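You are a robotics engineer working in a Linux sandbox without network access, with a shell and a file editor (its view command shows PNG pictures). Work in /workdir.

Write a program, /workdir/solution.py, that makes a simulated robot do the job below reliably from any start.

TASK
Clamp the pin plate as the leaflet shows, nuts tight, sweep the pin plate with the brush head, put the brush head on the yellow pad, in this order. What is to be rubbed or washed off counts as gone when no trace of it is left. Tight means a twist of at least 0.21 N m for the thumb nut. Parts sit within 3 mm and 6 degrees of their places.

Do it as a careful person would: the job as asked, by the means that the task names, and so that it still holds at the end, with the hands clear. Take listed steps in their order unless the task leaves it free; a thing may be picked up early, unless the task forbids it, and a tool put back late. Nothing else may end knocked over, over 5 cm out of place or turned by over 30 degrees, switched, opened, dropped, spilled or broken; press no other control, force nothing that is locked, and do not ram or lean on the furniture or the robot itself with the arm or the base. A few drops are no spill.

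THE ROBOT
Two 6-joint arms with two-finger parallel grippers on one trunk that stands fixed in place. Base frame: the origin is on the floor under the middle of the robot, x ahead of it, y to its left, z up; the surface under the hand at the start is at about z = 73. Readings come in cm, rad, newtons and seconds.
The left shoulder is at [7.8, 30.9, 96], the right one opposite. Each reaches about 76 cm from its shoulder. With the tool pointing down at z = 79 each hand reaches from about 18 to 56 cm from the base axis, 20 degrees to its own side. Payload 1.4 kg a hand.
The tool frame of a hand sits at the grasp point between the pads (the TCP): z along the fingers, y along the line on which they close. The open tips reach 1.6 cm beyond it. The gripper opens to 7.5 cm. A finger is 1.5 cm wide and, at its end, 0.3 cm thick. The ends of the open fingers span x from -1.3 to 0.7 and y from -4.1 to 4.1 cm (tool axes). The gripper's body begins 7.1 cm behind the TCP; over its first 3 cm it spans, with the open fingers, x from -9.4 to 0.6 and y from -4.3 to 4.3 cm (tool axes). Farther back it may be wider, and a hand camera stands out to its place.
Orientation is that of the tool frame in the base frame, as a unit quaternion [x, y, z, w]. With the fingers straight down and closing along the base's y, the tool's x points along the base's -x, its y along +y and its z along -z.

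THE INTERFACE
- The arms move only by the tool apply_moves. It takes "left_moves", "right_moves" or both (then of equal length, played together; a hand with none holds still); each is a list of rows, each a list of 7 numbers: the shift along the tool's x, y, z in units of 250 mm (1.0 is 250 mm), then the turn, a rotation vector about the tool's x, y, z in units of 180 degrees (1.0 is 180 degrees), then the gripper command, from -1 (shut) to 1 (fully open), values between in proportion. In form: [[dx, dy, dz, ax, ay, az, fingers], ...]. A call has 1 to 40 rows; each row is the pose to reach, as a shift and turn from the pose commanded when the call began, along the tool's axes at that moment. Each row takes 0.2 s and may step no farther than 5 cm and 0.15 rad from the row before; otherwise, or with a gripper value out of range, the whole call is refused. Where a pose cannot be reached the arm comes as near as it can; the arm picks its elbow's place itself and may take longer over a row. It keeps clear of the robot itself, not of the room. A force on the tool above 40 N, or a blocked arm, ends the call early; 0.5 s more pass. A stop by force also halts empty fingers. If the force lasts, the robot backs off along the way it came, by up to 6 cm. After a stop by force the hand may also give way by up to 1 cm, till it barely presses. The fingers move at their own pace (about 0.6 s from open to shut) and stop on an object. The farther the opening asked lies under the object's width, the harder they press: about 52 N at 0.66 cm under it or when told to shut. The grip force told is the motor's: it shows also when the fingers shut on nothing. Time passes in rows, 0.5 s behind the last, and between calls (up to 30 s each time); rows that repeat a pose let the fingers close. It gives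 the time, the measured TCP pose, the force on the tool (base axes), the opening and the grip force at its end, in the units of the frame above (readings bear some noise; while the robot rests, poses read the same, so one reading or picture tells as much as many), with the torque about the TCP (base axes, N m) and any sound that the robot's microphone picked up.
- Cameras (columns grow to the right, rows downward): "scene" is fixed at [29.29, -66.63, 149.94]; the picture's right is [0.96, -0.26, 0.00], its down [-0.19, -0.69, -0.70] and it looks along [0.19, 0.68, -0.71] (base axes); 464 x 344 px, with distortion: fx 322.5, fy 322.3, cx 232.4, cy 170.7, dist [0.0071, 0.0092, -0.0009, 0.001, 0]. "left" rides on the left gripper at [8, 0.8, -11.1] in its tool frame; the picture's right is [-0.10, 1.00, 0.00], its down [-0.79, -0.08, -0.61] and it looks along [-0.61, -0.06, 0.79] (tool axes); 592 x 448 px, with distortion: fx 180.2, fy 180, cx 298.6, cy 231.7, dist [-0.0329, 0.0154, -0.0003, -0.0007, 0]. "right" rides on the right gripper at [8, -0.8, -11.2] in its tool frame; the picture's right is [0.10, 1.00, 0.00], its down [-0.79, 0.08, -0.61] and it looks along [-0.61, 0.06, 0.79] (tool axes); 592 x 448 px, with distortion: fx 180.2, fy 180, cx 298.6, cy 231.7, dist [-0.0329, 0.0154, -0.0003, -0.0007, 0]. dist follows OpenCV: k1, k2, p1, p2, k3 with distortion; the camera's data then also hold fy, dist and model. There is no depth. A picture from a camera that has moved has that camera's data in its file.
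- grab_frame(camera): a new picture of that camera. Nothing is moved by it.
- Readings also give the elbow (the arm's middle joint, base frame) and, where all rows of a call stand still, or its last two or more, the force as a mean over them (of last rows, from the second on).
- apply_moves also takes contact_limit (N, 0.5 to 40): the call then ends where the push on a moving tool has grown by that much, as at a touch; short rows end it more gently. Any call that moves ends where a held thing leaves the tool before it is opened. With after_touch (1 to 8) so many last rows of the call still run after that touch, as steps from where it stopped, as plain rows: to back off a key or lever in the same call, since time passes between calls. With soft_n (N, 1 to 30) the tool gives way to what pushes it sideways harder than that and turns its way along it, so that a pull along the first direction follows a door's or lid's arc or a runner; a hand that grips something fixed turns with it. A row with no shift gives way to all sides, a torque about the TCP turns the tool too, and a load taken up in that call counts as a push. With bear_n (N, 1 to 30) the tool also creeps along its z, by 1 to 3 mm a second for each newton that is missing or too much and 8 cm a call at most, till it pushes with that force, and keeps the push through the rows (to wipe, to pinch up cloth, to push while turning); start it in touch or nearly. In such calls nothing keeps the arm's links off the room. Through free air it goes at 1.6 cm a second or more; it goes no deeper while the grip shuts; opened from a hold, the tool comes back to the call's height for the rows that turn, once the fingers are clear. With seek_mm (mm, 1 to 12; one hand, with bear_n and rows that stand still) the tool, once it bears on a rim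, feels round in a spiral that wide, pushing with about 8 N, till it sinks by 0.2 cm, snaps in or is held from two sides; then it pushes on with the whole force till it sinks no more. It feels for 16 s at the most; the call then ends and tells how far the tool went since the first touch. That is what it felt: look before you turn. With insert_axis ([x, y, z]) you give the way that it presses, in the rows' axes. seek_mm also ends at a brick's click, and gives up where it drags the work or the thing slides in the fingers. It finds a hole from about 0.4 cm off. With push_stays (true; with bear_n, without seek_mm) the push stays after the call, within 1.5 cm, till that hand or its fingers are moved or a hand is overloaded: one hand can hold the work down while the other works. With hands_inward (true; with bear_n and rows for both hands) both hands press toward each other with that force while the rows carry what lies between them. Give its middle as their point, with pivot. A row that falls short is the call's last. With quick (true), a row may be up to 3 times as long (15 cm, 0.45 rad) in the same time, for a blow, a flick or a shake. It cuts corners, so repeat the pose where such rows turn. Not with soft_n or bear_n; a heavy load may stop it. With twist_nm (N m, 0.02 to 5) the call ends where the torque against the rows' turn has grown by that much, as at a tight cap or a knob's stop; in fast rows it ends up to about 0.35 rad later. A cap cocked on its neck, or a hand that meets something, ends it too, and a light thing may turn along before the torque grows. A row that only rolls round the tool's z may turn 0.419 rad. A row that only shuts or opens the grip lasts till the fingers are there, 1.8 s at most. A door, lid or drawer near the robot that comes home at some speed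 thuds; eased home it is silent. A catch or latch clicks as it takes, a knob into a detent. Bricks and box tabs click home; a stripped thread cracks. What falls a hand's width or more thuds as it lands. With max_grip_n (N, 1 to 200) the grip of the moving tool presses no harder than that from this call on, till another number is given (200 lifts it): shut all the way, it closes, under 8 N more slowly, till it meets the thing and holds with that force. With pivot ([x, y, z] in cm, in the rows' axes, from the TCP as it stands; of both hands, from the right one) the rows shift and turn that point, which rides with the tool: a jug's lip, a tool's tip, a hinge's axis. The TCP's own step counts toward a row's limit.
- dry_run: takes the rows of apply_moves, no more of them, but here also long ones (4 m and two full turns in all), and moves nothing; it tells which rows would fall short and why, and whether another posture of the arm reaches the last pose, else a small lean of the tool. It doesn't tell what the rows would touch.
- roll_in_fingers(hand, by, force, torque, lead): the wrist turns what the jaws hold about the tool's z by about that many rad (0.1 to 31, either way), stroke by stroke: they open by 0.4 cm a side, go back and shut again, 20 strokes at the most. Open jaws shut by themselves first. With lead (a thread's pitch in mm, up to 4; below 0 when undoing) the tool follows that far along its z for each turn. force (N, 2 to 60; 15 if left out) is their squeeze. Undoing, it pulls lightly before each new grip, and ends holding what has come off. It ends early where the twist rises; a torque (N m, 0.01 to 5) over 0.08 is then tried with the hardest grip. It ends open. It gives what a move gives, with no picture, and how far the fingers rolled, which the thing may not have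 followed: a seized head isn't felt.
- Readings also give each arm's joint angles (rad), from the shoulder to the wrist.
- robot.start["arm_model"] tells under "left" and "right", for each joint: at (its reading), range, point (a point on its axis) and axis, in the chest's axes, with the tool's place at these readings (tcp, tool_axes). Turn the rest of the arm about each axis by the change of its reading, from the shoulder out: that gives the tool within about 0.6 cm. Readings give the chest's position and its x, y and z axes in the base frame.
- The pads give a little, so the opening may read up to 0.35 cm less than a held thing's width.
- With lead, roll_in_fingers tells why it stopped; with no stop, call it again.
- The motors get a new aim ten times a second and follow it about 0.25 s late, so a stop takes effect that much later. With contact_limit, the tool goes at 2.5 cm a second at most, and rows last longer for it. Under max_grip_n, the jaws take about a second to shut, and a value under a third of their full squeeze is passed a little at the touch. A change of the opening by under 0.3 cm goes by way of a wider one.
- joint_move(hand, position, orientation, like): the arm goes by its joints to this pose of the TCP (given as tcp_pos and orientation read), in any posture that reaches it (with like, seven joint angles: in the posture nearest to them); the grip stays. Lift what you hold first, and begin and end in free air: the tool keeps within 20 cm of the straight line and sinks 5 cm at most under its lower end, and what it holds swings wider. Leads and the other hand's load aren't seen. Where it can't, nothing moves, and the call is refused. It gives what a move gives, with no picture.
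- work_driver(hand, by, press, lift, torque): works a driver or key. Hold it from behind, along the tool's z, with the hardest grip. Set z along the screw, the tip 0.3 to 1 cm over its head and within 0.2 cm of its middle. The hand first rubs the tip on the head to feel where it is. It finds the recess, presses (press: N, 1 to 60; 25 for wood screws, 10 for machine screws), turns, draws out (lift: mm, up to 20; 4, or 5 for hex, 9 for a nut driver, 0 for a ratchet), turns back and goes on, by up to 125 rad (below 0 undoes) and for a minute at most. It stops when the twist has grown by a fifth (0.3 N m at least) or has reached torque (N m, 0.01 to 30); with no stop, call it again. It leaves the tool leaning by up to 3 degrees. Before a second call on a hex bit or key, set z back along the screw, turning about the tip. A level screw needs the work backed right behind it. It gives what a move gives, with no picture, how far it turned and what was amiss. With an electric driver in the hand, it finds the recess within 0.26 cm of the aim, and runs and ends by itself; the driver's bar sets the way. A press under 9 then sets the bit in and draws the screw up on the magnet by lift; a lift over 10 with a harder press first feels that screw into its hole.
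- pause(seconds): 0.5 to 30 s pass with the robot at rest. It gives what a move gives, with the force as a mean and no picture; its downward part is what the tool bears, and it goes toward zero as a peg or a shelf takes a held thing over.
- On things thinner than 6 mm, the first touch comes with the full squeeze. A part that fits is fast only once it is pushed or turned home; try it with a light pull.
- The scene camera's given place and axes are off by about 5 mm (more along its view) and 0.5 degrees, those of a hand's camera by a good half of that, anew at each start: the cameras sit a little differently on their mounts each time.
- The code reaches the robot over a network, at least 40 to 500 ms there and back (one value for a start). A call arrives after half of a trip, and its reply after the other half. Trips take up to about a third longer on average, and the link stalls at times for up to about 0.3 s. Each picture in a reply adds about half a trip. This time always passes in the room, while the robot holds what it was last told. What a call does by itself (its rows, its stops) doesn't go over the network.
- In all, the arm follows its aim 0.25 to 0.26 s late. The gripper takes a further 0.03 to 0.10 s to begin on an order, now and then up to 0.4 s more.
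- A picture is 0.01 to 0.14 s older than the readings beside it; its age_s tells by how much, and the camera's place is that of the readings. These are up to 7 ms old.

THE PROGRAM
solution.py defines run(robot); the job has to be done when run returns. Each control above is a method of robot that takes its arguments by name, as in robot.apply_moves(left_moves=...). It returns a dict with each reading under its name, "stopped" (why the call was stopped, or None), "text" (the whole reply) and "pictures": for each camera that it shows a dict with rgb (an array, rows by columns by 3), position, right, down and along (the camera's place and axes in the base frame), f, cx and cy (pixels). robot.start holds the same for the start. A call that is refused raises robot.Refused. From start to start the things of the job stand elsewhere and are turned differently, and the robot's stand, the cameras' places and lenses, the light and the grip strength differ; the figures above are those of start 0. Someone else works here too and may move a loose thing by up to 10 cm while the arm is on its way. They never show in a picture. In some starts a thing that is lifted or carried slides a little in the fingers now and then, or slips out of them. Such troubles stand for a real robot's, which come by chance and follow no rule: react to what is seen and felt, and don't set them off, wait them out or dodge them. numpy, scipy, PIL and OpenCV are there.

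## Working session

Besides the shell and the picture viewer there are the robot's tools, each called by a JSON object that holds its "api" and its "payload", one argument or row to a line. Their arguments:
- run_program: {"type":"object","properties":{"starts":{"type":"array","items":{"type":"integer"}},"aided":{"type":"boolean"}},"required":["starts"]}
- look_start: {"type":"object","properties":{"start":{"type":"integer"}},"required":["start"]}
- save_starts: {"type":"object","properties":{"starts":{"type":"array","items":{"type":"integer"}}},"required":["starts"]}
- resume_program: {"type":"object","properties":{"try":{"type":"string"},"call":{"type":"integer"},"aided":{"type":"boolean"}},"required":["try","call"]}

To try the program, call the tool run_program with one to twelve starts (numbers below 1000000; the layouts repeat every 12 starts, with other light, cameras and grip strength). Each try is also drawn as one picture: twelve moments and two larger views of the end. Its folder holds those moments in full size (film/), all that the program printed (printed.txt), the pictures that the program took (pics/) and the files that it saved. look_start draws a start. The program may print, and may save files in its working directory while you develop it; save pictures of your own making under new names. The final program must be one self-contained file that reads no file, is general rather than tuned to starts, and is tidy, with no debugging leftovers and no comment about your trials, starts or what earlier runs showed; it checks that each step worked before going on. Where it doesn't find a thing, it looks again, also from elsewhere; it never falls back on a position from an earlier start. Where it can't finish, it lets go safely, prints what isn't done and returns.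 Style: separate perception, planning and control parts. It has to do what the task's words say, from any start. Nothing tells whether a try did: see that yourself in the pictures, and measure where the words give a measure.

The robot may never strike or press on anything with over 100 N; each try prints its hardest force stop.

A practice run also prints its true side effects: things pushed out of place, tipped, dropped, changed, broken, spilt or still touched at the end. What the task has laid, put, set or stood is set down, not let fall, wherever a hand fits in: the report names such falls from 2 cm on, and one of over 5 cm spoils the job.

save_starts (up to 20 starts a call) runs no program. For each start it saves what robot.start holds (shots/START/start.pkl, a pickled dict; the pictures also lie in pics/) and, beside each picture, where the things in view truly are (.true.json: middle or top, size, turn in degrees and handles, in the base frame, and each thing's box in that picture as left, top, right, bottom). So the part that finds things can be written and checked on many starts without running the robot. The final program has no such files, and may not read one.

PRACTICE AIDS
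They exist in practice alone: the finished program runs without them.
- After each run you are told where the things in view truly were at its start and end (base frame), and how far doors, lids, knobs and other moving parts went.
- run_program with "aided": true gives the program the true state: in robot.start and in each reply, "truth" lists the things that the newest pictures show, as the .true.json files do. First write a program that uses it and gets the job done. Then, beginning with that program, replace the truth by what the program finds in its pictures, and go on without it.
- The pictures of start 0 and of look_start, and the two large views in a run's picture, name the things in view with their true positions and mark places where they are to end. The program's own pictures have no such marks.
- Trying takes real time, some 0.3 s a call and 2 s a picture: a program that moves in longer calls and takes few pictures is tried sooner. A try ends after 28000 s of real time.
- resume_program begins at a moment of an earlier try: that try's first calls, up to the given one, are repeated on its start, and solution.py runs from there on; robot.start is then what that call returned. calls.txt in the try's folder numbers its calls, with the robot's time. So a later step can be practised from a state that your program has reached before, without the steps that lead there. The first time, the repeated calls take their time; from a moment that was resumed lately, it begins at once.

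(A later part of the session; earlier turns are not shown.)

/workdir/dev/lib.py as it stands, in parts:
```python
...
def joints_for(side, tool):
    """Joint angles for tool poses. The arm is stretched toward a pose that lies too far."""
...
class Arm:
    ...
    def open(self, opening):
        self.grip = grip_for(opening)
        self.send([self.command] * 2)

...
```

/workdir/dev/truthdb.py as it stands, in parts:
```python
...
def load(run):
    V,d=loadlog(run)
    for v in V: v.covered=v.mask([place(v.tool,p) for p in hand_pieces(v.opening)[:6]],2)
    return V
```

```bash
cd /workdir/dev; awk '$1>=293 && $1<=326' /workdir/runs/029_start64/notes.txt | cut -c1-170;  awk '$1>=299 && $1<=337' /workdir/runs/029_start68/notes.txt | cut -c1-170; awk '$1>=127 && $1<=184' /workdir/runs/029_start68/notes.txt | cut -c1-170
```

```text
 293 p63  sits strap clamp rating 0.65 agreement 0.85 mm [-0.   0.8 -0. ] deg [-0.5 -0.   0.4] at [  0.  -10.8   7.4] tilt 0 | err mm [ 0.  -1.  -0.5] true tilt 0
 293 p63  == t=511 real=765 strap clamp right 8.2 [ -4.2 -22.4   1.4] lean 30 hd   90 pit  30 jaw   0 -> [ 0.  10.8  7.4] lean 30 hd   90 pit  30 jaw   0 
 297 p64  refit strap clamp merit 1.52 mm [-0.2  0.3  0.1] deg [ 0.  -0.1 -0.1] at [ -4.2 -22.4   1.4] tilt 0 | err mm [-0.1  0.4 -0. ] true tilt 0
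 298 p64     settle [-0.6 -1.4  1.7]
 299 p64     settle [ 0.2 -0.5 -0.2]
 301 p65  refit strap clamp merit 1.56 mm [ 0.1  0.1 -0. ] deg [-0.  0.  0.] at [ -4.2 -22.4   1.4] tilt 0 | err mm [-0.   0.5 -0. ] true tilt 0
 301 p65  at grasp mm [ 0.7 -0.9 -0.1] deg [-0.6  0.4  0. ]
 302 p65  shut 2.21 2.3
 306 p66    in hand 1 [0.85] mm [ 0.1 -0.   0.1] deg [-0.   0.5 -0.1] at [-0.4 10.7 11.5] tilt 2 | err mm [1.5 0.9 0.1] true tilt 1
 307 p66     settle [-2.5 -2.6 -3.3]
 308 p66     settle [-1.1 -0.3 -2.5]
 309 p66     settle [-1.1 -0.8 -1.8]
 310 p66     settle [2.3 2.1 4.3]
 310 p66  SETBACK the strap clamp does not go into its place
 314 p66  !set down strap clamp at [-13.4  15.3   1.4] tilt 1
 326 p69  !sought ['strap clamp'] [-13.4  15.3   1.4] {}
 326 p69  found strap clamp 1.65 True at [-13.2  15.3   1.4] tilt 0 | err mm [-0.   0.3  0.1] true tilt 0
 326 p69  == t=568 real=851 strap clamp left 3.7 [-13.2  15.3   1.4] lean 10 hd -119 pit -10 jaw  -0 -> [ 0.  10.8  7.4] lean 10 hd  -90 pit -10 jaw   0 
 299 p67  sits buffer sleeve rating 0.53 agreement 0.70 mm [0.  0.5 0. ] deg [0.1 0.1 0. ] at [ 0.  10.2  5.1] tilt 0 | err mm [ 0. -1.  0.] true tilt 0
 299 p67  == t=558 real=796 pin plate right 2.7 [  9.2 -26.8   1.7] lean  0 hd  -90 pit   0 jaw  -0 -> [0.  0.  5.8] lean  0 hd   90 pit   0 jaw   0 
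 303 p68     low thumb nut 0.16 at [  7.8 -40.5   1.6] tilt 0
 303 p68  refit pin plate merit 1.36 mm [ 0.3 -1.8  0.1] deg [ 0.3 -0.4 -0.2] at [  9.2 -27.    1.7] tilt 0 | err mm [ 0.3 -1.9  0.2] true tilt 0
 304 p68     settle [1.2 1.1 0.7]
 305 p68     settle [-0.7 -0.2  0.4]
 307 p69  refit pin plate merit 1.36 mm [-0.1  0.3  0. ] deg [0.1 0.  0.1] at [  9.2 -27.    1.7] tilt 0 | err mm [ 0.2 -1.6  0.2] true tilt 0
 307 p69  at grasp mm [-0.7 -0.6  0.5] deg [-0.  -0.4  0.1]
 308 p69  shut 5.59 5.6
 312 p70    in hand 1 [0.37] mm [ 7.5 -0.2  6. ] deg [ 0.  23.7 -0. ] at [-0.3 -2.4  8.4] tilt 27 | err mm [-0.2 -3.2  1.8] true tilt 27
 317 p71    in hand 2 [0.44, 0.25] mm [5.6 0.  7.3] deg [ 0.  23.2  0.2] at [-0.3 -2.2  8.2] tilt 27 | err mm [-0.5 -1.4  1.3] true tilt 26
 318 p71     settle [ -4.5 -18.6   0.2]
 319 p71     settle [ -4.2 -17.    0.2]
 320 p71     settle [ -4.7 -16.5   0.5]
 321 p71     settle [ -4.3 -15.9   0.9]
 321 p71  SETBACK the pin plate does not go into its place
 325 p71  !set down pin plate at [-12.6   3.1   4.2] tilt 9
 337 p74  !sought ['pin plate'] [-12.6   3.1   4.2] {}
 337 p74  found pin plate 1.60 False at [-12.5   2.5   1.7] tilt 0 | err mm [-0.2 -0.8  0.1] true tilt 0
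 337 p74  == t=642 real=974 pin plate right 5.0 [-12.5   2.5   1.7] lean  0 hd   89 pit  -0 jaw  -0 -> [0.  0.  5.8] lean  0 hd   90 pit   0 jaw   0 
 127 p32  sits locating pin rating 0.45 agreement 0.56 mm [ 0.3 -0.3  0. ] deg [-0.1  0.   0. ] at [ 1.5 -5.8  4.3] tilt 0 | err mm [ 0.   0.  -0.5] true tilt 0
 127 p32  == t=245 real=370 stop pin left 0.6 [-0.6 40.8  2.7] lean 25 hd   10 pit  25 jaw   0 -> [3.9 2.8 4.5] lean 25 hd  -45 pit  25 jaw   0 
 131 p33  refit stop pin merit 1.44 mm [-0.2  0.1  0. ] deg [ 0.  -0.1 -0. ] at [-0.7 40.8  2.8] tilt 0 | err mm [-0.5  0.3  0.5] true tilt 0
 132 p33     settle [ 0.7 -0.8  0.8]
 133 p33     settle [-0.   0.2  1. ]
 135 p34  refit stop pin merit 1.38 mm [0.  0.2 0. ] deg [ 0. -0.  0.] at [-0.7 40.9  2.8] tilt 0 | err mm [-0.5  0.5  0.5] true tilt 0
 135 p34  at grasp mm [ 0.1 -0.4  0.9] deg [-0.1  0.2 -0. ]
 136 p34  shut 1.77 1.84
 140 p35    in hand 1 [0.7] mm [-0.7 -0.1 -0.5] deg [ 0.  0. -0.] at [4.  2.8 7.2] tilt 0 | err mm [ 0.5 -0.8 -0.2] true tilt 0
 141 p35     settle [1.1 0.8 1.2]
 142 p35     settle [ 0.4  0.2 -0.3]
 143 p35  lowered left 1.29 True [-2.8, 2.1, -0.3] mm [ 0.2 -0.1 12.9] deg [ 0.3 -0.1  0.4]
 147 p35     surprise 0.61 mm [ 1.  -1.1  1.8] deg [-0.5 -0.4 -0.1]
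 147 p36     low share 0.61 [-0.65  1.12  0.79  0.79  0.06  0.09]
 151 p37    in hand 1 [0.74] mm [ 0.  -0.  -0.1] deg [-0.  0.  0.] at [4.  2.6 7.1] tilt 1 | err mm [-0.1 -0.5 -0.1] true tilt 0
 155 p38    in hand 2 [0.8, 0.72] mm [ 0.4  0.  -0.7] deg [ 0.  0. -0.] at [4.  2.7 7.1] tilt 1 | err mm [-0.5 -0.1  0.3] true tilt 0
 156 p38     settle [-0.2 -0.4  0.6]
 157 p38  lowered left 1.66 True [-0.9, -0.2, -1.0] mm [-0.1 -0.6 16.6] deg [-0.2 -0.1  0. ]
 160 p39     low share 0.22 [-0.65  1.11  0.8   0.8   0.06  0.09]
 162 p39     surprise 0.66 mm [-1.3  1.1 -3. ] deg [0.3 0.6 0.1]
 162 p40     low share 0.66 [-0.65  1.11  0.8   0.8   0.06  0.09]
 164 p41    in hand 1 [0.79] mm [ 0.1  0.  -0. ] deg [ 0. -0. -0.] at [3.6 3.  6.7] tilt 0 | err mm [ 0.1 -0.3 -0.1] true tilt 1
 165 p41     settle [-1.1  0.4 -0.3]
 166 p41     settle [-0.7  0.2  1.1]
 167 p41     settle [ 0.4 -0.7  1.2]
 168 p41     settle [-1.   0.7 -2.1]
 169 p41  lowered left 0.82 True [-1.6, 0.7, -0.2] mm [ 1.3 -1.4  8.2] deg [-0.2 -0.2  0.2]
 170 p41  rocked left 0.76 True [-2.4, 2.0, -0.2] mm [ 3.9 -1.2  7.6] deg [-0.6  0.2  0.3]
 173 p42    in hand 1 [0.8] mm [ 0.  0. -0.] deg [ 0.  0. -0.] at [3.6 3.3 7. ] tilt 1 | err mm [-0.1  0.7 -0.3] true tilt 1
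 174 p42     settle [ 0.1  0.1 -0.9]
 175 p42  lowered left 1.18 True [1.9, -2.0, 2.0] mm [ 1.7 -0.5 11.8] deg [-0.6  0.   0.2]
 178 p43    in hand 1 [0.8] mm [ 0. -0. -0.] deg [ 0.  0. -0.] at [4.2 2.8 6.8] tilt 1 | err mm [-0.3 -0.2  0.3] true tilt 0
 179 p43     settle [0.7 0.3 0.7]
 180 p43  lowered left 0.16 True [2.6, -0.9, 2.7] mm [ 1.  -0.5  1.6] deg [-0.4  0.1  0.1]
 184 p44  sits stop pin rating 0.75 agreement 0.71 mm [ 0.1 -0.8 -0. ] deg [-0.1  0.1  0. ] at [3.9 2.8 4.5] tilt 0 | err mm [-0.  0. -0.] true tilt 0
 184 p44  == t=335 real=506 stop pin left 1.6 [11.2 11.3  2.7] lean 35 hd  -24 pit  35 jaw  -0 -> [ 3.9 -2.8  4.5] lean 35 hd  -45 pit  35 jaw   0 
```

```bash
cd /workdir/dev; cat > t5.py <<'E'
from vis import *
import sys
for run in sorted(glob.glob(f'/workdir/runs/{sys.argv[1]}*')):
    D=pickle.load(open(run+'/log.pkl','rb'));S=D['shifts'];L=D['log']
    f=np.array([s[2] for s in S if s[1]==0]);print(run[-2:],len(f),'first shift pct50/80/95',np.percentile(f,[50,80,95]),'retakes',sum(s[1]>0 for s in S),'surprise',np.percentile([e['surprise'] for e in L[16:]],[50,90,99]))
    seq=[]
    for s in S:
        if s[1]==0: seq.append([])
        seq[-1].append(s)
    for q in seq:
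        if len(q)>2:
            e=min(L,key=lambda e:abs(e['calls']-q[-1][0]));print('    ',q[0][0],np.array([s[2] for s in q]),joints_for(e['side'],e['reading']),'%.1f'%e['surprise'],e['held'])
E
python t5.py 029
```

```text
60 127 first shift pct50/80/95 [0.23 0.41 0.65] retakes 14 surprise [1.85 4.23 5.28]
     298 [0.94 0.68 0.09] [ 0.55  0.95  0.91  1.29 -0.03 -1.06] 0.9 strap clamp
     393 [0.64 0.64 0.18] [ 0.79  1.08  0.7   0.84 -0.04 -0.04] 0.7 thick washer
     602 [1.1  0.81 0.16] [ 0.54  0.83  1.2   1.13 -0.12 -1.88] 1.3 None
61 217 first shift pct50/80/95 [0.29 0.52 0.8 ] retakes 38 surprise [1.39 2.6  5.28]
     170 [1.77 0.73 0.19] [ 0.77  1.36  0.84  1.43  0.48 -0.71] 1.3 None
     223 [0.62 0.76 0.54] [ 0.12  1.05  1.1   1.02 -0.01  0.1 ] 3.2 None
     308 [0.82 0.67 0.59] [-0.22  0.93  0.95  1.19 -0.   -0.01] 1.4 None
     373 [0.76 0.8  0.73 0.2 ] [0.14 0.46 1.52 1.12 0.15 1.13] 1.3 None
     483 [0.8  0.82 0.5 ] [ 0.01  1.14  1.03  0.95  0.52 -1.69] 1.2 None
     490 [0.71 0.87 0.43] [ 0.01  1.25  0.93  0.98  0.52 -1.63] 0.5 None
     750 [0.67 0.71 0.73 0.08] [ 0.45  0.23  1.93  0.43 -0.19 -0.26] 1.8 None
     869 [0.8  0.66 0.04] [0.14 0.48 1.51 1.12 0.15 1.14] 1.2 None
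62 133 first shift pct50/80/95 [0.24 0.44 0.66] retakes 14 surprise [1.98 3.8  6.07]
     32 [0.75 0.89 0.13] [ 0.03  0.46  1.52  1.06 -0.16 -1.17] 1.1 None
     555 [0.81 1.21 0.22] [-0.32  0.67  1.46  0.97  0.01 -1.9 ] 6.2 None
64 132 first shift pct50/80/95 [0.19 0.36 0.61] retakes 7 surprise [1.83 3.45 4.72]
65 144 first shift pct50/80/95 [0.2  0.44 0.66] retakes 16 surprise [2.17 4.   5.66]
     269 [0.64 0.63 0.28] [-0.2   0.38  2.15 -0.14  0.45  0.46] 4.6 None
     394 [0.74 0.61 0.26] [-0.16  1.3   0.59  0.85 -0.26 -0.56] 2.3 None
     400 [0.61 0.69 0.47] [-0.16  1.32  0.64  0.79 -0.26 -0.55] 2.7 None
66 135 first shift pct50/80/95 [0.2  0.38 0.63] retakes 11 surprise [2.07 3.7  4.94]
     457 [0.74 0.84 0.26] [-0.01  0.73  1.73  0.43  0.39  1.06] 0.9 None
     620 [0.85 0.65 0.28] [ 0.48  0.67  1.47  0.97 -0.01 -1.87] 6.2 None
     738 [0.77 0.96 0.2 ] [-0.65  0.84  1.01  0.88  0.16  0.36] 0.7 brush head
67 137 first shift pct50/80/95 [0.2  0.36 0.75] retakes 10 surprise [1.8  4.07 5.5 ]
68 139 first shift pct50/80/95 [0.16 0.32 0.53] retakes 7 surprise [ 2.06  4.42 11.27]
     44 [0.72 1.   0.52] [-0.76  0.44  1.47  1.15  0.05  0.45] 1.9 None
     149 [0.91 0.63 0.21] [-0.65  1.12  0.79  0.79  0.06  0.09] 4.4 stop pin
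```

```bash
cd /workdir/dev; ls; wc -l src/*; cat mk.sh; cat e0.py; cat ed.py
```

```text
a.txt
b.txt
ba.py
ba2.py
base0.py
col.py
cols.pkl
db.pkl
dbg.py
det0.pkl
det1.pkl
det10.pkl
det11.pkl
det2.pkl
det3.pkl
det4.pkl
det5.pkl
det6.pkl
det7.pkl
det8.pkl
det9.pkl
e0.py
e1.py
e2.py
e3.py
e4.py
e5.py
e6.py
e7.py
ed.py
fithand.py
fitparts.py
fitshape.py
fr.py
fr2.py
kerr.py
kerr2.py
kin0.py
leaf.py
lib.py
mc1.pkl
mc1.txt
mc2.pkl
mc2.txt
mk.sh
p1.py
p2.py
p3.py
p4.py
p5.py
phys.py
po.pkl
poses.pkl
sm.py
src
src_bak1
src_bak2
src_bak3
src_bak4
src_bak5
src_bak6
src_bak7
t.py
t1.py
t2.py
t3.py
t4.py
t5.py
tdet.py
tdet2.py
tdet3.py
tfin.py
tflow.py
thand.py
thand2.py
tins.py
tmc.py
tmem.py
tplan.py
treg.py
truthdb.py
util.py
vis.py
x.py
    13 src/00_head.py
   103 src/10_geometry.py
    96 src/20_bench.py
    27 src/25_hand.py
    85 src/27_parts.py
    51 src/28_relief.py
    62 src/30_kinematics.py
   350 src/40_view.py
    77 src/42_outline.py
   103 src/44_colour.py
   243 src/46_detect.py
   174 src/50_scene.py
   192 src/55_grips.py
   337 src/60_plan.py
    56 src/62_watch.py
   224 src/70_arm.py
   497 src/80_job.py
  2690 total
#!/bin/bash
# usage: mk.sh [experiment.py [run call]]  -> builds dev/lib.py and solution.py
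cd /workdir/dev
cat src/[0-9]*.py | grep -v '#D$' > lib.py
if [ -n "$1" ]; then cat src/[0-9]*.py dbg.py "$1" > ../solution.py; fi
if [ -n "$2" ]; then python - "$2" "$3" >> ../solution.py <<'PY'
import sys,pickle,glob,zlib,base64
S=pickle.load(open(glob.glob(f'/workdir/runs/{sys.argv[1]}*')[0]+'/log.pkl','rb'))['states']
st=[s for s in S if s['calls']==int(sys.argv[2])]
if not st: sys.exit('states: '+str([(s['calls'],s['kind']) for s in S]))
print('\nSTATE=%r'%base64.b64encode(zlib.compress(pickle.dumps(st[0]))).decode())
PY
fi

import os
def path(f): return '/workdir/dev/'+('src/' if f[0].isdigit() else '')+f
def sub(f,a,b,n=1):
    f=path(f);s=open(f).read()
    assert s.count(a)>=1,(f,a)
    assert n==0 or s.count(a)==1,('several',f,a)
    open(f,'w').write(s.replace(a,b))
def between(f,a,b,new):
    f=path(f);s=open(f).read();i=s.index(a);j=s.index(b,i) if b else len(s)
    open(f,'w').write(s[:i]+new+s[j:])
```

```bash
cd /workdir/dev; cat src/00_head.py src/10_geometry.py src/20_bench.py src/25_hand.py
```

```text
"""Clamps the pin plate as the leaflet shows, sweeps it, and puts the brush head on the pad."""

import copy
import functools
import itertools
import time
from dataclasses import dataclass, field

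import cv2
import numpy as np
from scipy.spatial import ConvexHull
from scipy.spatial.transform import Rotation

# --------------------------------------------------------------------------------------
# Geometry. Lengths are in cm, angles in rad, poses are 4 x 4 matrices (or stacks of them).
# --------------------------------------------------------------------------------------

UP = np.array([0.0, 0.0, 1.0])


def first(entry):
    return entry[0]


def unit(vector):
    vector = np.asarray(vector, float)
    return vector / (np.linalg.norm(vector, axis=-1, keepdims=True) + 1e-12)


def length(vector):
    return np.linalg.norm(vector, axis=-1)


def shift(x=0.0, y=0.0, z=0.0):
    x, y, z = np.broadcast_arrays(x, y, z)
    pose = np.tile(np.eye(4), x.shape + (1, 1))
    pose[..., :3, 3] = np.stack([x, y, z], -1)
    return pose


def turn(axis, angle):
    """A turn about the axis "x", "y" or "z"."""
    angle = np.asarray(angle, float)
    i, j = {"x": (1, 2), "y": (2, 0), "z": (0, 1)}[axis]
    pose = np.tile(np.eye(4), angle.shape + (1, 1))
    pose[..., i, i] = pose[..., j, j] = np.cos(angle)
    pose[..., j, i] = np.sin(angle)
    pose[..., i, j] = -np.sin(angle)
    return pose


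def make_pose(position, rotation):
    pose = np.eye(4)
    pose[:3, :3], pose[:3, 3] = rotation, position
    return pose


def rotation_of(vector):
    return cv2.Rodrigues(np.array(vector, float))[0]


def vector_of(rotation):
    return Rotation.from_matrix(rotation[..., :3, :3]).as_rotvec()


def vector_between(start, end):
    """The rotation vector that turns one direction into another."""
    axis = np.cross(unit(start), unit(end))
    return unit(axis) * np.arctan2(length(axis), unit(start) @ unit(end))


def inverse(pose):
    return np.linalg.inv(pose)


def place(pose, points):
    """Points of the pose's own frame, in the outer frame."""
    return np.asarray(points, float) @ np.swapaxes(pose[..., :3, :3], -1, -2) + (
        pose[..., None, :3, 3] if np.ndim(points) > 1 else pose[..., :3, 3])


def nudged(pose, step):
    """The pose shifted by step[:3] and turned about its own origin by step[3:], in outer axes."""
    return make_pose(pose[:3, 3] + step[:3], rotation_of(step[3:]) @ pose[:3, :3])


def step_between(start, end):
    return np.r_[end[:3, 3] - start[:3, 3], vector_of(end[:3, :3] @ start[:3, :3].T)]


def straight_path(start, end, stride, swing):
    """Poses after start up to end, at most stride (cm) and swing (rad) apart."""
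    step = step_between(start, end)
    count = int(np.ceil(max(length(step[:3]) / stride, length(step[3:]) / swing, 1e-9)))
    return [nudged(start, step * (k + 1) / count) for k in range(count)]


def tool_turn(heading, lean):
    """The tool with level jaws, its fingers leaning from straight down toward the heading."""
    return turn("z", heading) @ turn("y", np.pi - np.asarray(lean, float))


def wrapped(angle):
    return (angle + np.pi) % (2 * np.pi) - np.pi


def ring(radius, z, count=24):
    angle = np.arange(count) * 2 * np.pi / count
    return np.c_[radius * np.cos(angle), radius * np.sin(angle), np.full(count, float(z))]


def corners(*ranges):
    """Every combination of one value from each range."""
    return np.array(list(itertools.product(*ranges)), float)


# --------------------------------------------------------------------------------------
# What the workplace looks like. The bench frame has its origin on the table under the
# middle of the fixture base, x away from the robot and y along the base.
# --------------------------------------------------------------------------------------

COLOURS = {
    "mat": (62, 98, 108), "wood": (160, 128, 88), "steel": (140, 143, 142), "shade": (70, 78, 78),
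    "white": (200, 202, 190), "pad": (200, 170, 30), "sheet": (48, 100, 68), "hole": (50, 50, 50),
    "ring": (190, 160, 70), "floor": (100, 98, 105), "tray": (70, 70, 72),
}
TABLE_HEIGHT = 73.0
MAT_TOP, BASE_TOP, RACK_TOP = 0.8, 3.8, 2.1
BUTTON_HOLES = [(1.5, 5.8), (-1.5, -5.8)]
PIN_HOLES = [(-1.5, 5.8), (1.5, -5.8)]
STOP_HOLES = [(3.9, 2.8), (3.9, -2.8)]
HEEL_HOLES = [(0.0, 13.4), (0.0, -13.4)]
STUDS = [(0.0, 10.2), (0.0, -10.2)]
STUD_RADIUS, STUD_TOP = 0.4, 10.2
LEAFLET_WIDTH, TRAY_TOP = 42.0, 3.0
WASHER_STANDS, STAND_RADIUS, STAND_TOP = [(-9.9, -21.0), (-9.9, -26.5)], 0.65, 1.6


@dataclass
class Patch:
    """A level rectangle (half: its two half sizes) or disc (half: its radius) of one colour."""
    colour: str
    around: str
    centre: tuple
    half: object
    top: float
    block: bool = False

    def covers(self, xy):
        offset = np.asarray(xy)[..., :2] - self.centre
        return length(offset) < self.half if np.isscalar(self.half) else (np.abs(offset) < self.half).all(-1)

    def rim(self):
        """Points on the rim and its outward normals there."""
        if np.isscalar(self.half):
            outward = ring(1.0, 0.0, 12)
            return (*self.centre, self.top) + self.half * outward, outward
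        points, normals = [], []
        for axis, sign in itertools.product((0, 1), (-1, 1)):
            count = int(np.clip(2 * self.half[1 - axis] / 0.9, 0, 60))
            side = np.zeros((count, 3))
            side[:, axis] = sign * self.half[axis]
            side[:, 1 - axis] = np.linspace(-1, 1, count + 2)[1:-1] * self.half[1 - axis]
            points.append(side + (*self.centre, self.top))
            normals.append(np.tile(sign * np.eye(3)[axis], (count, 1)))
        return np.vstack(points), np.vstack(normals)


TABLE = Patch("wood", "floor", (17.6, 0.0), (40.0, 70.0), 0.0)
SHEET = Patch("sheet", "wood", (9.45, -12.5), (10.0, 19.95), 0.0)
MAT = Patch("mat", "wood", (-2.53, 0.0), (15.97, 42.02), MAT_TOP - 0.1)
PAD = Patch("pad", "mat", (9.0, 34.5), (3.85, 5.1), MAT_TOP)
BASE = Patch("steel", "mat", (0.0, 0.0), (8.0, 15.2), BASE_TOP, True)
RACKS = [Patch("white", "mat", (-2.5, 29.0), (4.3, 7.3), RACK_TOP, True),
         Patch("white", "mat", (1.7, -23.5), (1.6, 4.1), RACK_TOP, True)]
RACK_HOLES = [(-2.5 + x, 29.0 + y) for x in (-3, 3) for y in (-6, 0, 6)]
POST_RACK_HOLES = [(1.7, -21.0), (1.7, -26.0)]
PATCHES = [
    TABLE, SHEET, MAT, PAD, Patch("white", "mat", (-17.3, 0.0), (0.75, 5.55), MAT_TOP), BASE, *RACKS,
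    *[Patch("hole", "steel", (x, 0.0), (0.2, 14.5), BASE_TOP) for x in (-6, -3, 3, 6)],
    *[Patch("ring", "steel", xy, 0.93, BASE_TOP) for xy in PIN_HOLES],
    *[Patch("hole", "steel", xy, 0.34, BASE_TOP) for xy in BUTTON_HOLES + STOP_HOLES],
    *[Patch("hole", "steel", xy, 0.45, BASE_TOP) for xy in HEEL_HOLES],
    *[Patch("hole", "white", xy, 0.38, RACK_TOP) for xy in RACK_HOLES],
    *[Patch("hole", "white", xy, 0.46, RACK_TOP) for xy in POST_RACK_HOLES],
]
BLOCKS = [patch for patch in PATCHES if patch.block]


def patch_at(xy):
    """Index of the uppermost patch at each place."""
    index = np.zeros(np.shape(xy)[:-1], int)
    for k, patch in enumerate(PATCHES):
        index[patch.covers(xy)] = k
    return index


def bench_edges():
    """Edge points, outward normals, the colours inside and outside, and which edges top a wall."""
    rows = []
    for k, patch in enumerate(PATCHES):
        points, normals = patch.rim()
        keep = (patch_at(points - 0.1 * normals) == k) & ((patch is not TABLE) | (normals[:, 0] < 0))
        beyond = patch_at(points + 0.1 * normals)
        for point, normal, other in zip(points[keep], normals[keep], beyond[keep]):
            around = PATCHES[other].colour if PATCHES[other] is SHEET else patch.around
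            rows.append((point, normal, COLOURS[patch.colour], COLOURS[around], patch.block))
    return [np.array(column) for column in zip(*rows)]


BENCH_EDGES = bench_edges()

# The hand, as convex pieces in the tool frame. A finger is given by its cross sections,
# each as z, the range in x, and the range in y counted from its pad.
FULL_OPENING = 7.5
FINGERTIP = 1.6
CAMERA_MOUNT = {
    "left": make_pose((8.0, 0.8, -11.11), rotation_of(np.radians((-28.45, -31.40, 91.77)))),
    "right": make_pose((8.0, -0.8, -11.11), rotation_of(np.radians((-30.53, -27.76, 81.10)))),
}
FINGER_OUTLINE = [(1.57, (-0.59, 0.59), (0, 0.29)), (-0.41, (-2.17, 0.35), (0, 0.76)),
                  (-5.13, (-6.97, 0.75), (0.43, 2.24))]
FINGER_SOLID = [(FINGERTIP, (-0.65, 0.7), (0, 0.32)), (-0.4, (-2.2, 0.7), (0, 0.75)),
                (-7.1, (-9.2, 0.8), (0, 2.8))]
HAND_BODY = [corners((-9.4, 0.8), (-5.0, 5.0), (-10.1, -7.1)),
             corners((-7.5, -1.3), (-3.1, 3.1), (-21.0, -10.1)),
             corners((-1.3, 9.0), (-1.6, 1.6), (-14.0, -11.6)),
             place(shift(8.0, 0.0, -11.1) @ turn("y", -0.66), corners((-2.2, 2.2), (-3.1, 3.1), (-2.8, 0.2)))]


def finger_pieces(opening, sections=FINGER_SOLID):
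    levels = [corners(xs, np.add(ys, opening / 2), [z]) for z, xs, ys in sections]
    return [np.vstack(pair) * (1, sign, 1) for sign in (-1, 1) for pair in zip(levels, levels[1:])]


def hand_pieces(opening):
    return finger_pieces(opening) + HAND_BODY
```

```bash
cd /workdir/dev; cat src/27_parts.py src/28_relief.py src/30_kinematics.py
```

```text
def cone(low, high, lower, upper=None):
    return np.vstack([ring(lower, low), ring(upper or lower, high)])


def turned(*segments):
    """Convex pieces of a round part from (low, high, radius[, upper radius]), centred on its length."""
    return [cone(*segment) - UP * segments[-1][1] / 2 for segment in segments]


def slab(long, wide, thick):
    return [corners((-long / 2, long / 2), (-wide / 2, wide / 2), (-thick / 2, thick / 2))]


@dataclass(eq=False)
class Kind:
    """A sort of part. Its frame lies in its middle, with z up as it is fitted and x along a slab.

    tints gives each piece its colour, handle numbers the piece by which it is held, and
    reversible is true where it may be fitted upside down.
    """
    name: str
    count: int
    tints: list
    pieces: list
    handle: int = 0
    round: bool = True
    reversible: bool = False
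    mass: float = 0.03

    def __post_init__(self):
        self.tints = self.tints * (len(self.pieces) // len(self.tints))
        self.vertices = np.vstack(self.pieces)
        self.half = self.vertices.max(0)
        self.width = np.ptp(self.pieces[self.handle][:, 1])
        self.radius = length(self.vertices).max()
        self.rim = np.vstack([(piece[:, None] + piece)[np.triu_indices(8)] / 2 if len(piece) == 8 else piece[::2]
                              for piece in self.pieces] + [self.half * UP, -self.half * UP])
        self.planes = [ConvexHull(piece).equations for piece in self.pieces]
        cloud = (np.outer(np.arange(6000), 1.220744085 ** -np.arange(1, 4)) % 1 * 2 - 1) * self.half
        self.filling = {tint: cloud[self.contains(cloud, tint)][:100] for tint in self.tints}

    def contains(self, points, tint=None):
        """Which points lie inside the part, or inside its pieces of one tint."""
        return np.any([(points @ planes[:, :3].T + planes[:, 3]).max(1) < 0
                       for planes, own in zip(self.planes, self.tints) if tint in (None, own)], 0)

    def solid(self, pose):
        return [place(pose, piece) for piece in self.pieces]


STEM = 1.25
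PEG = ((0, 0.25, 0.2, 0.37), (0.25, STEM, 0.37))
BUTTON = Kind("rest button", 2, ["black"], turned(*PEG, (STEM, 2.4, 0.68)), 2)
PIN = Kind("locating pin", 2, ["brass"], turned(*PEG, (STEM, 2.4, 0.68), (2.4, 3.07, 0.38), (3.07, 3.6, 0.38, 0.15)), 2)
STOP = Kind("stop pin", 2, ["red"], turned(*PEG, (STEM, 3.52, 0.92), (3.52, 3.9, 0.92, 0.73)), 2)
POST = Kind("heel post", 2, ["black"], turned((0, 0.27, 0.31, 0.48), (0.27, STEM, 0.48), (STEM, 4.2, 1.07),
                                              (4.2, 4.7, 0.39), (4.7, 5.0, 0.39, 0.21)), 2)
SLEEVE = Kind("buffer sleeve", 2, ["green"], turned((0, 2.6, 0.88)), reversible=True)
PLATE = Kind("pin plate", 1, ["slate"], slab(16.0, 5.6, 1.8), round=False, mass=0.4)
STRAP = Kind("strap clamp", 2, ["blue"], slab(7.8, 2.3, 1.2), round=False, reversible=True)
WASHER = Kind("thick washer", 2, ["bright"], turned((0, 0.5, 1.12)), reversible=True)
NUT = Kind("thumb nut", 2, ["brass"], turned((0, 0.9, 0.92), (0.9, 1.6, 1.43)), 1)
BRUSH = Kind("brush head", 1, ["grey", "grey", "collar", "orange", "orange"],
             [corners((-3.1, 3.1), (-1.42, 1.42), (-4.5, 0.0)), cone(0.7, 4.5, 1.35), cone(0.0, 0.7, 1.45),
              corners((-3.5, -3.1), (-1.8, 1.8), (-3.78, 0.25)), corners((3.1, 3.5), (-1.8, 1.8), (-3.78, 0.25))],
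             1, round=False, mass=0.1)
KINDS = [BRUSH, PLATE, STRAP, STOP, SLEEVE, POST, NUT, PIN, BUTTON, WASHER]
SOCKETS = {POST: POST_RACK_HOLES + HEEL_HOLES, **dict.fromkeys((BUTTON, PIN, STOP), RACK_HOLES + BUTTON_HOLES + PIN_HOLES + STOP_HOLES)}
PLATE_TOP = BASE_TOP + 2.95
STRAP_STUD_HOLE, STRAP_HEEL_HOLE = (-0.6, 0.0), (2.6, 0.0)


@dataclass(eq=False)
class Part:
    """One part. It is confirmed once it has been doubted and then found again at the same place."""
    kind: Kind
    pose: np.ndarray
    fitted: bool = False
    confirmed: bool = False

    @property
    def solid(self):
        return self.kind.solid(self.pose)


class Relief:
    """The height of the topmost surface at each place of the bench."""

    CELL = 0.125
    LOW, HIGH = np.array([-32.0, -70.0]), np.array([48.0, 70.0])
    PLACES = np.stack(np.meshgrid(np.arange(LOW[0], HIGH[0], CELL), np.arange(LOW[1], HIGH[1], CELL), indexing="ij"), -1)

    def __init__(self, heights):
        self.heights, self.wider = heights.astype(np.float32), {}

    @classmethod
    def cells(cls, points):
        index = np.rint((points[..., :2] - cls.LOW) / cls.CELL).astype(int)
        return tuple(np.clip(index[..., k], 0, cls.PLACES.shape[k] - 1) for k in (0, 1))

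    def at(self, points):
        return self.heights[self.cells(np.asarray(points))]

    def covered_with(self, pieces):
        relief = Relief(self.heights)
        for piece in pieces:
            window = tuple(slice(cells.min(), cells.max() + 1) for cells in self.cells(piece))
            planes = ConvexHull(piece).equations
            rise = np.where(np.abs(planes[:, 2]) < 1e-6, 1e-6, planes[:, 2])
            limits = -(self.PLACES[window] @ planes[:, :2].T + planes[:, 3]) / rise
            top, bottom = limits[..., rise > 0].min(-1), limits[..., rise < 0].max(-1)
            relief.heights[window] = np.maximum(relief.heights[window], np.where(top > bottom, top, -np.inf))
        return relief

    def widened(self, margin):
        if margin not in self.wider:
            width = 2 * int(round(margin / self.CELL)) + 1
            disc = cv2.getStructuringElement(cv2.MORPH_ELLIPSE, (width, width))
            self.wider[margin] = Relief(cv2.dilate(self.heights, disc))
        return self.wider[margin]

    def gap(self, poses, points):
        """How high above the relief the points of a body stay, at each of its poses."""
        if poses.ndim == 3 and len(poses) > 1 and len(poses) * len(points) > 100000:
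            return np.concatenate([self.gap(half, points) for half in np.array_split(poses, 2)])
        placed = place(poses, points)
        return (placed[..., 2] - self.at(placed)).min(-1)


PATCH_MAP = patch_at(Relief.PLACES)
FLOOR = Relief(np.array([MAT_TOP if patch is MAT else patch.top for patch in PATCHES])[PATCH_MAP]).covered_with(
    [cone(0, STAND_TOP, STAND_RADIUS) + (*xy, 0) for xy in WASHER_STANDS])
NOTHING = Relief(np.full(PATCH_MAP.shape, -20.0))
STUD_SOLIDS = [cone(BASE_TOP, STUD_TOP, STUD_RADIUS) + (*xy, 0) for xy in STUDS]


# --------------------------------------------------------------------------------------
# The arm's geometry: both arms in one convention, in the robot's base frame.
# --------------------------------------------------------------------------------------

SIDES = ("left", "right")
ARM_FOOT = {"left": (6.0, 30.0, 96.0), "right": (6.0, -30.0, 96.0)}
ARM_LINKS = [("z", (0, 0, 0)), ("y", (2.0, 0, 0)), ("y", (0, 0, 26.4)), ("y", (-6.0, 0, 24.5)),
             ("x", (0, 0, 7.4)), ("z", (0, 0, 0))]
WRIST_TO_TCP = np.array([4.4, 0.0, 16.63])
JOINT_LOW = np.array([-1.6, -1.53, 0.42, -1.53, -1.53, -2.05])
JOINT_HIGH = np.array([1.6, 2.05, 3.05, 1.53, 1.53, 2.05])


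def joint_frames(side, joints):
    """The frames of the six joints, followed by that of the tool."""
    frames = [shift(*ARM_FOOT[side])]
    for k, (axis, offset) in enumerate(ARM_LINKS):
        frames.append(frames[-1] @ shift(*offset) @ turn(axis, joints[..., k]))
    return frames[1:] + [frames[-1] @ shift(*WRIST_TO_TCP)]


def joints_for(side, tool):
    """Joint angles for tool poses. The arm is stretched toward a pose that lies too far."""
    wrist = tool[..., :3, 3] - tool[..., :3, :3] @ WRIST_TO_TCP - ARM_FOOT[side]
    heading = np.arctan2(wrist[..., 1], wrist[..., 0])
    local = turn("z", -heading) @ tool
    pitch = np.arctan2(local[..., 0, 2], local[..., 2, 2]) % (2 * np.pi)
    yaw = -np.arcsin(np.clip(local[..., 1, 2], -1, 1))
    roll = np.arctan2(local[..., 1, 0], local[..., 1, 1])
    (out, _, _), (_, _, upper), (back, _, ahead), (_, _, short) = (link[1] for link in ARM_LINKS[1:5])
    fore = np.hypot(back, ahead)
    u = length(wrist[..., :2]) - out - short * np.sin(pitch)
    v = wrist[..., 2] - short * np.cos(pitch)
    cosine = (u * u + v * v - upper ** 2 - fore ** 2) / (2 * upper * fore)
    bend = np.arccos(np.clip(cosine, -1, 1))
    shoulder = np.arctan2(u, v) - np.arctan2(fore * np.sin(bend), upper + fore * np.cos(bend))
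    elbow = bend + np.arctan2(-back, ahead)
    return np.stack([heading, shoulder, elbow, pitch - shoulder - elbow, yaw, roll], -1)


def slack_of(joints):
    """By how much (rad) joint angles stay inside their ranges."""
    return np.minimum(joints - JOINT_LOW, JOINT_HIGH - joints).min(-1)


def joint_axes(frames):
    """Directions of the joints' axes and points on them."""
    axes = [frame[..., :3, "xyz".index(link[0])] for frame, link in zip(frames, ARM_LINKS)]
    return np.stack(axes, -2), np.stack([frame[..., :3, 3] for frame in frames[:6]], -2)


def gravity_torques(frames, load):
    """Torques (N m) that the arm's weight and a load (kg) at the TCP put on the joints."""
    axes, points = joint_axes(frames)
    _, shoulder, elbow, wrist, hand, _ = np.moveaxis(points, -2, 0)
    masses = [(1.3, (shoulder + elbow) / 2, 2), (1.2, (elbow + wrist) / 2, 3), (0.4, hand, 4),
              (0.9, place(frames[6], (-4.4, 0, -10)), 6), (load, frames[6][..., :3, 3], 6)]
    sideways = np.cross(axes, UP)
    return sum(0.0981 * mass * ((centre[..., None, :] - points) * sideways).sum(-1) * (np.arange(6) < carriers)
               for mass, centre, carriers in masses)
```

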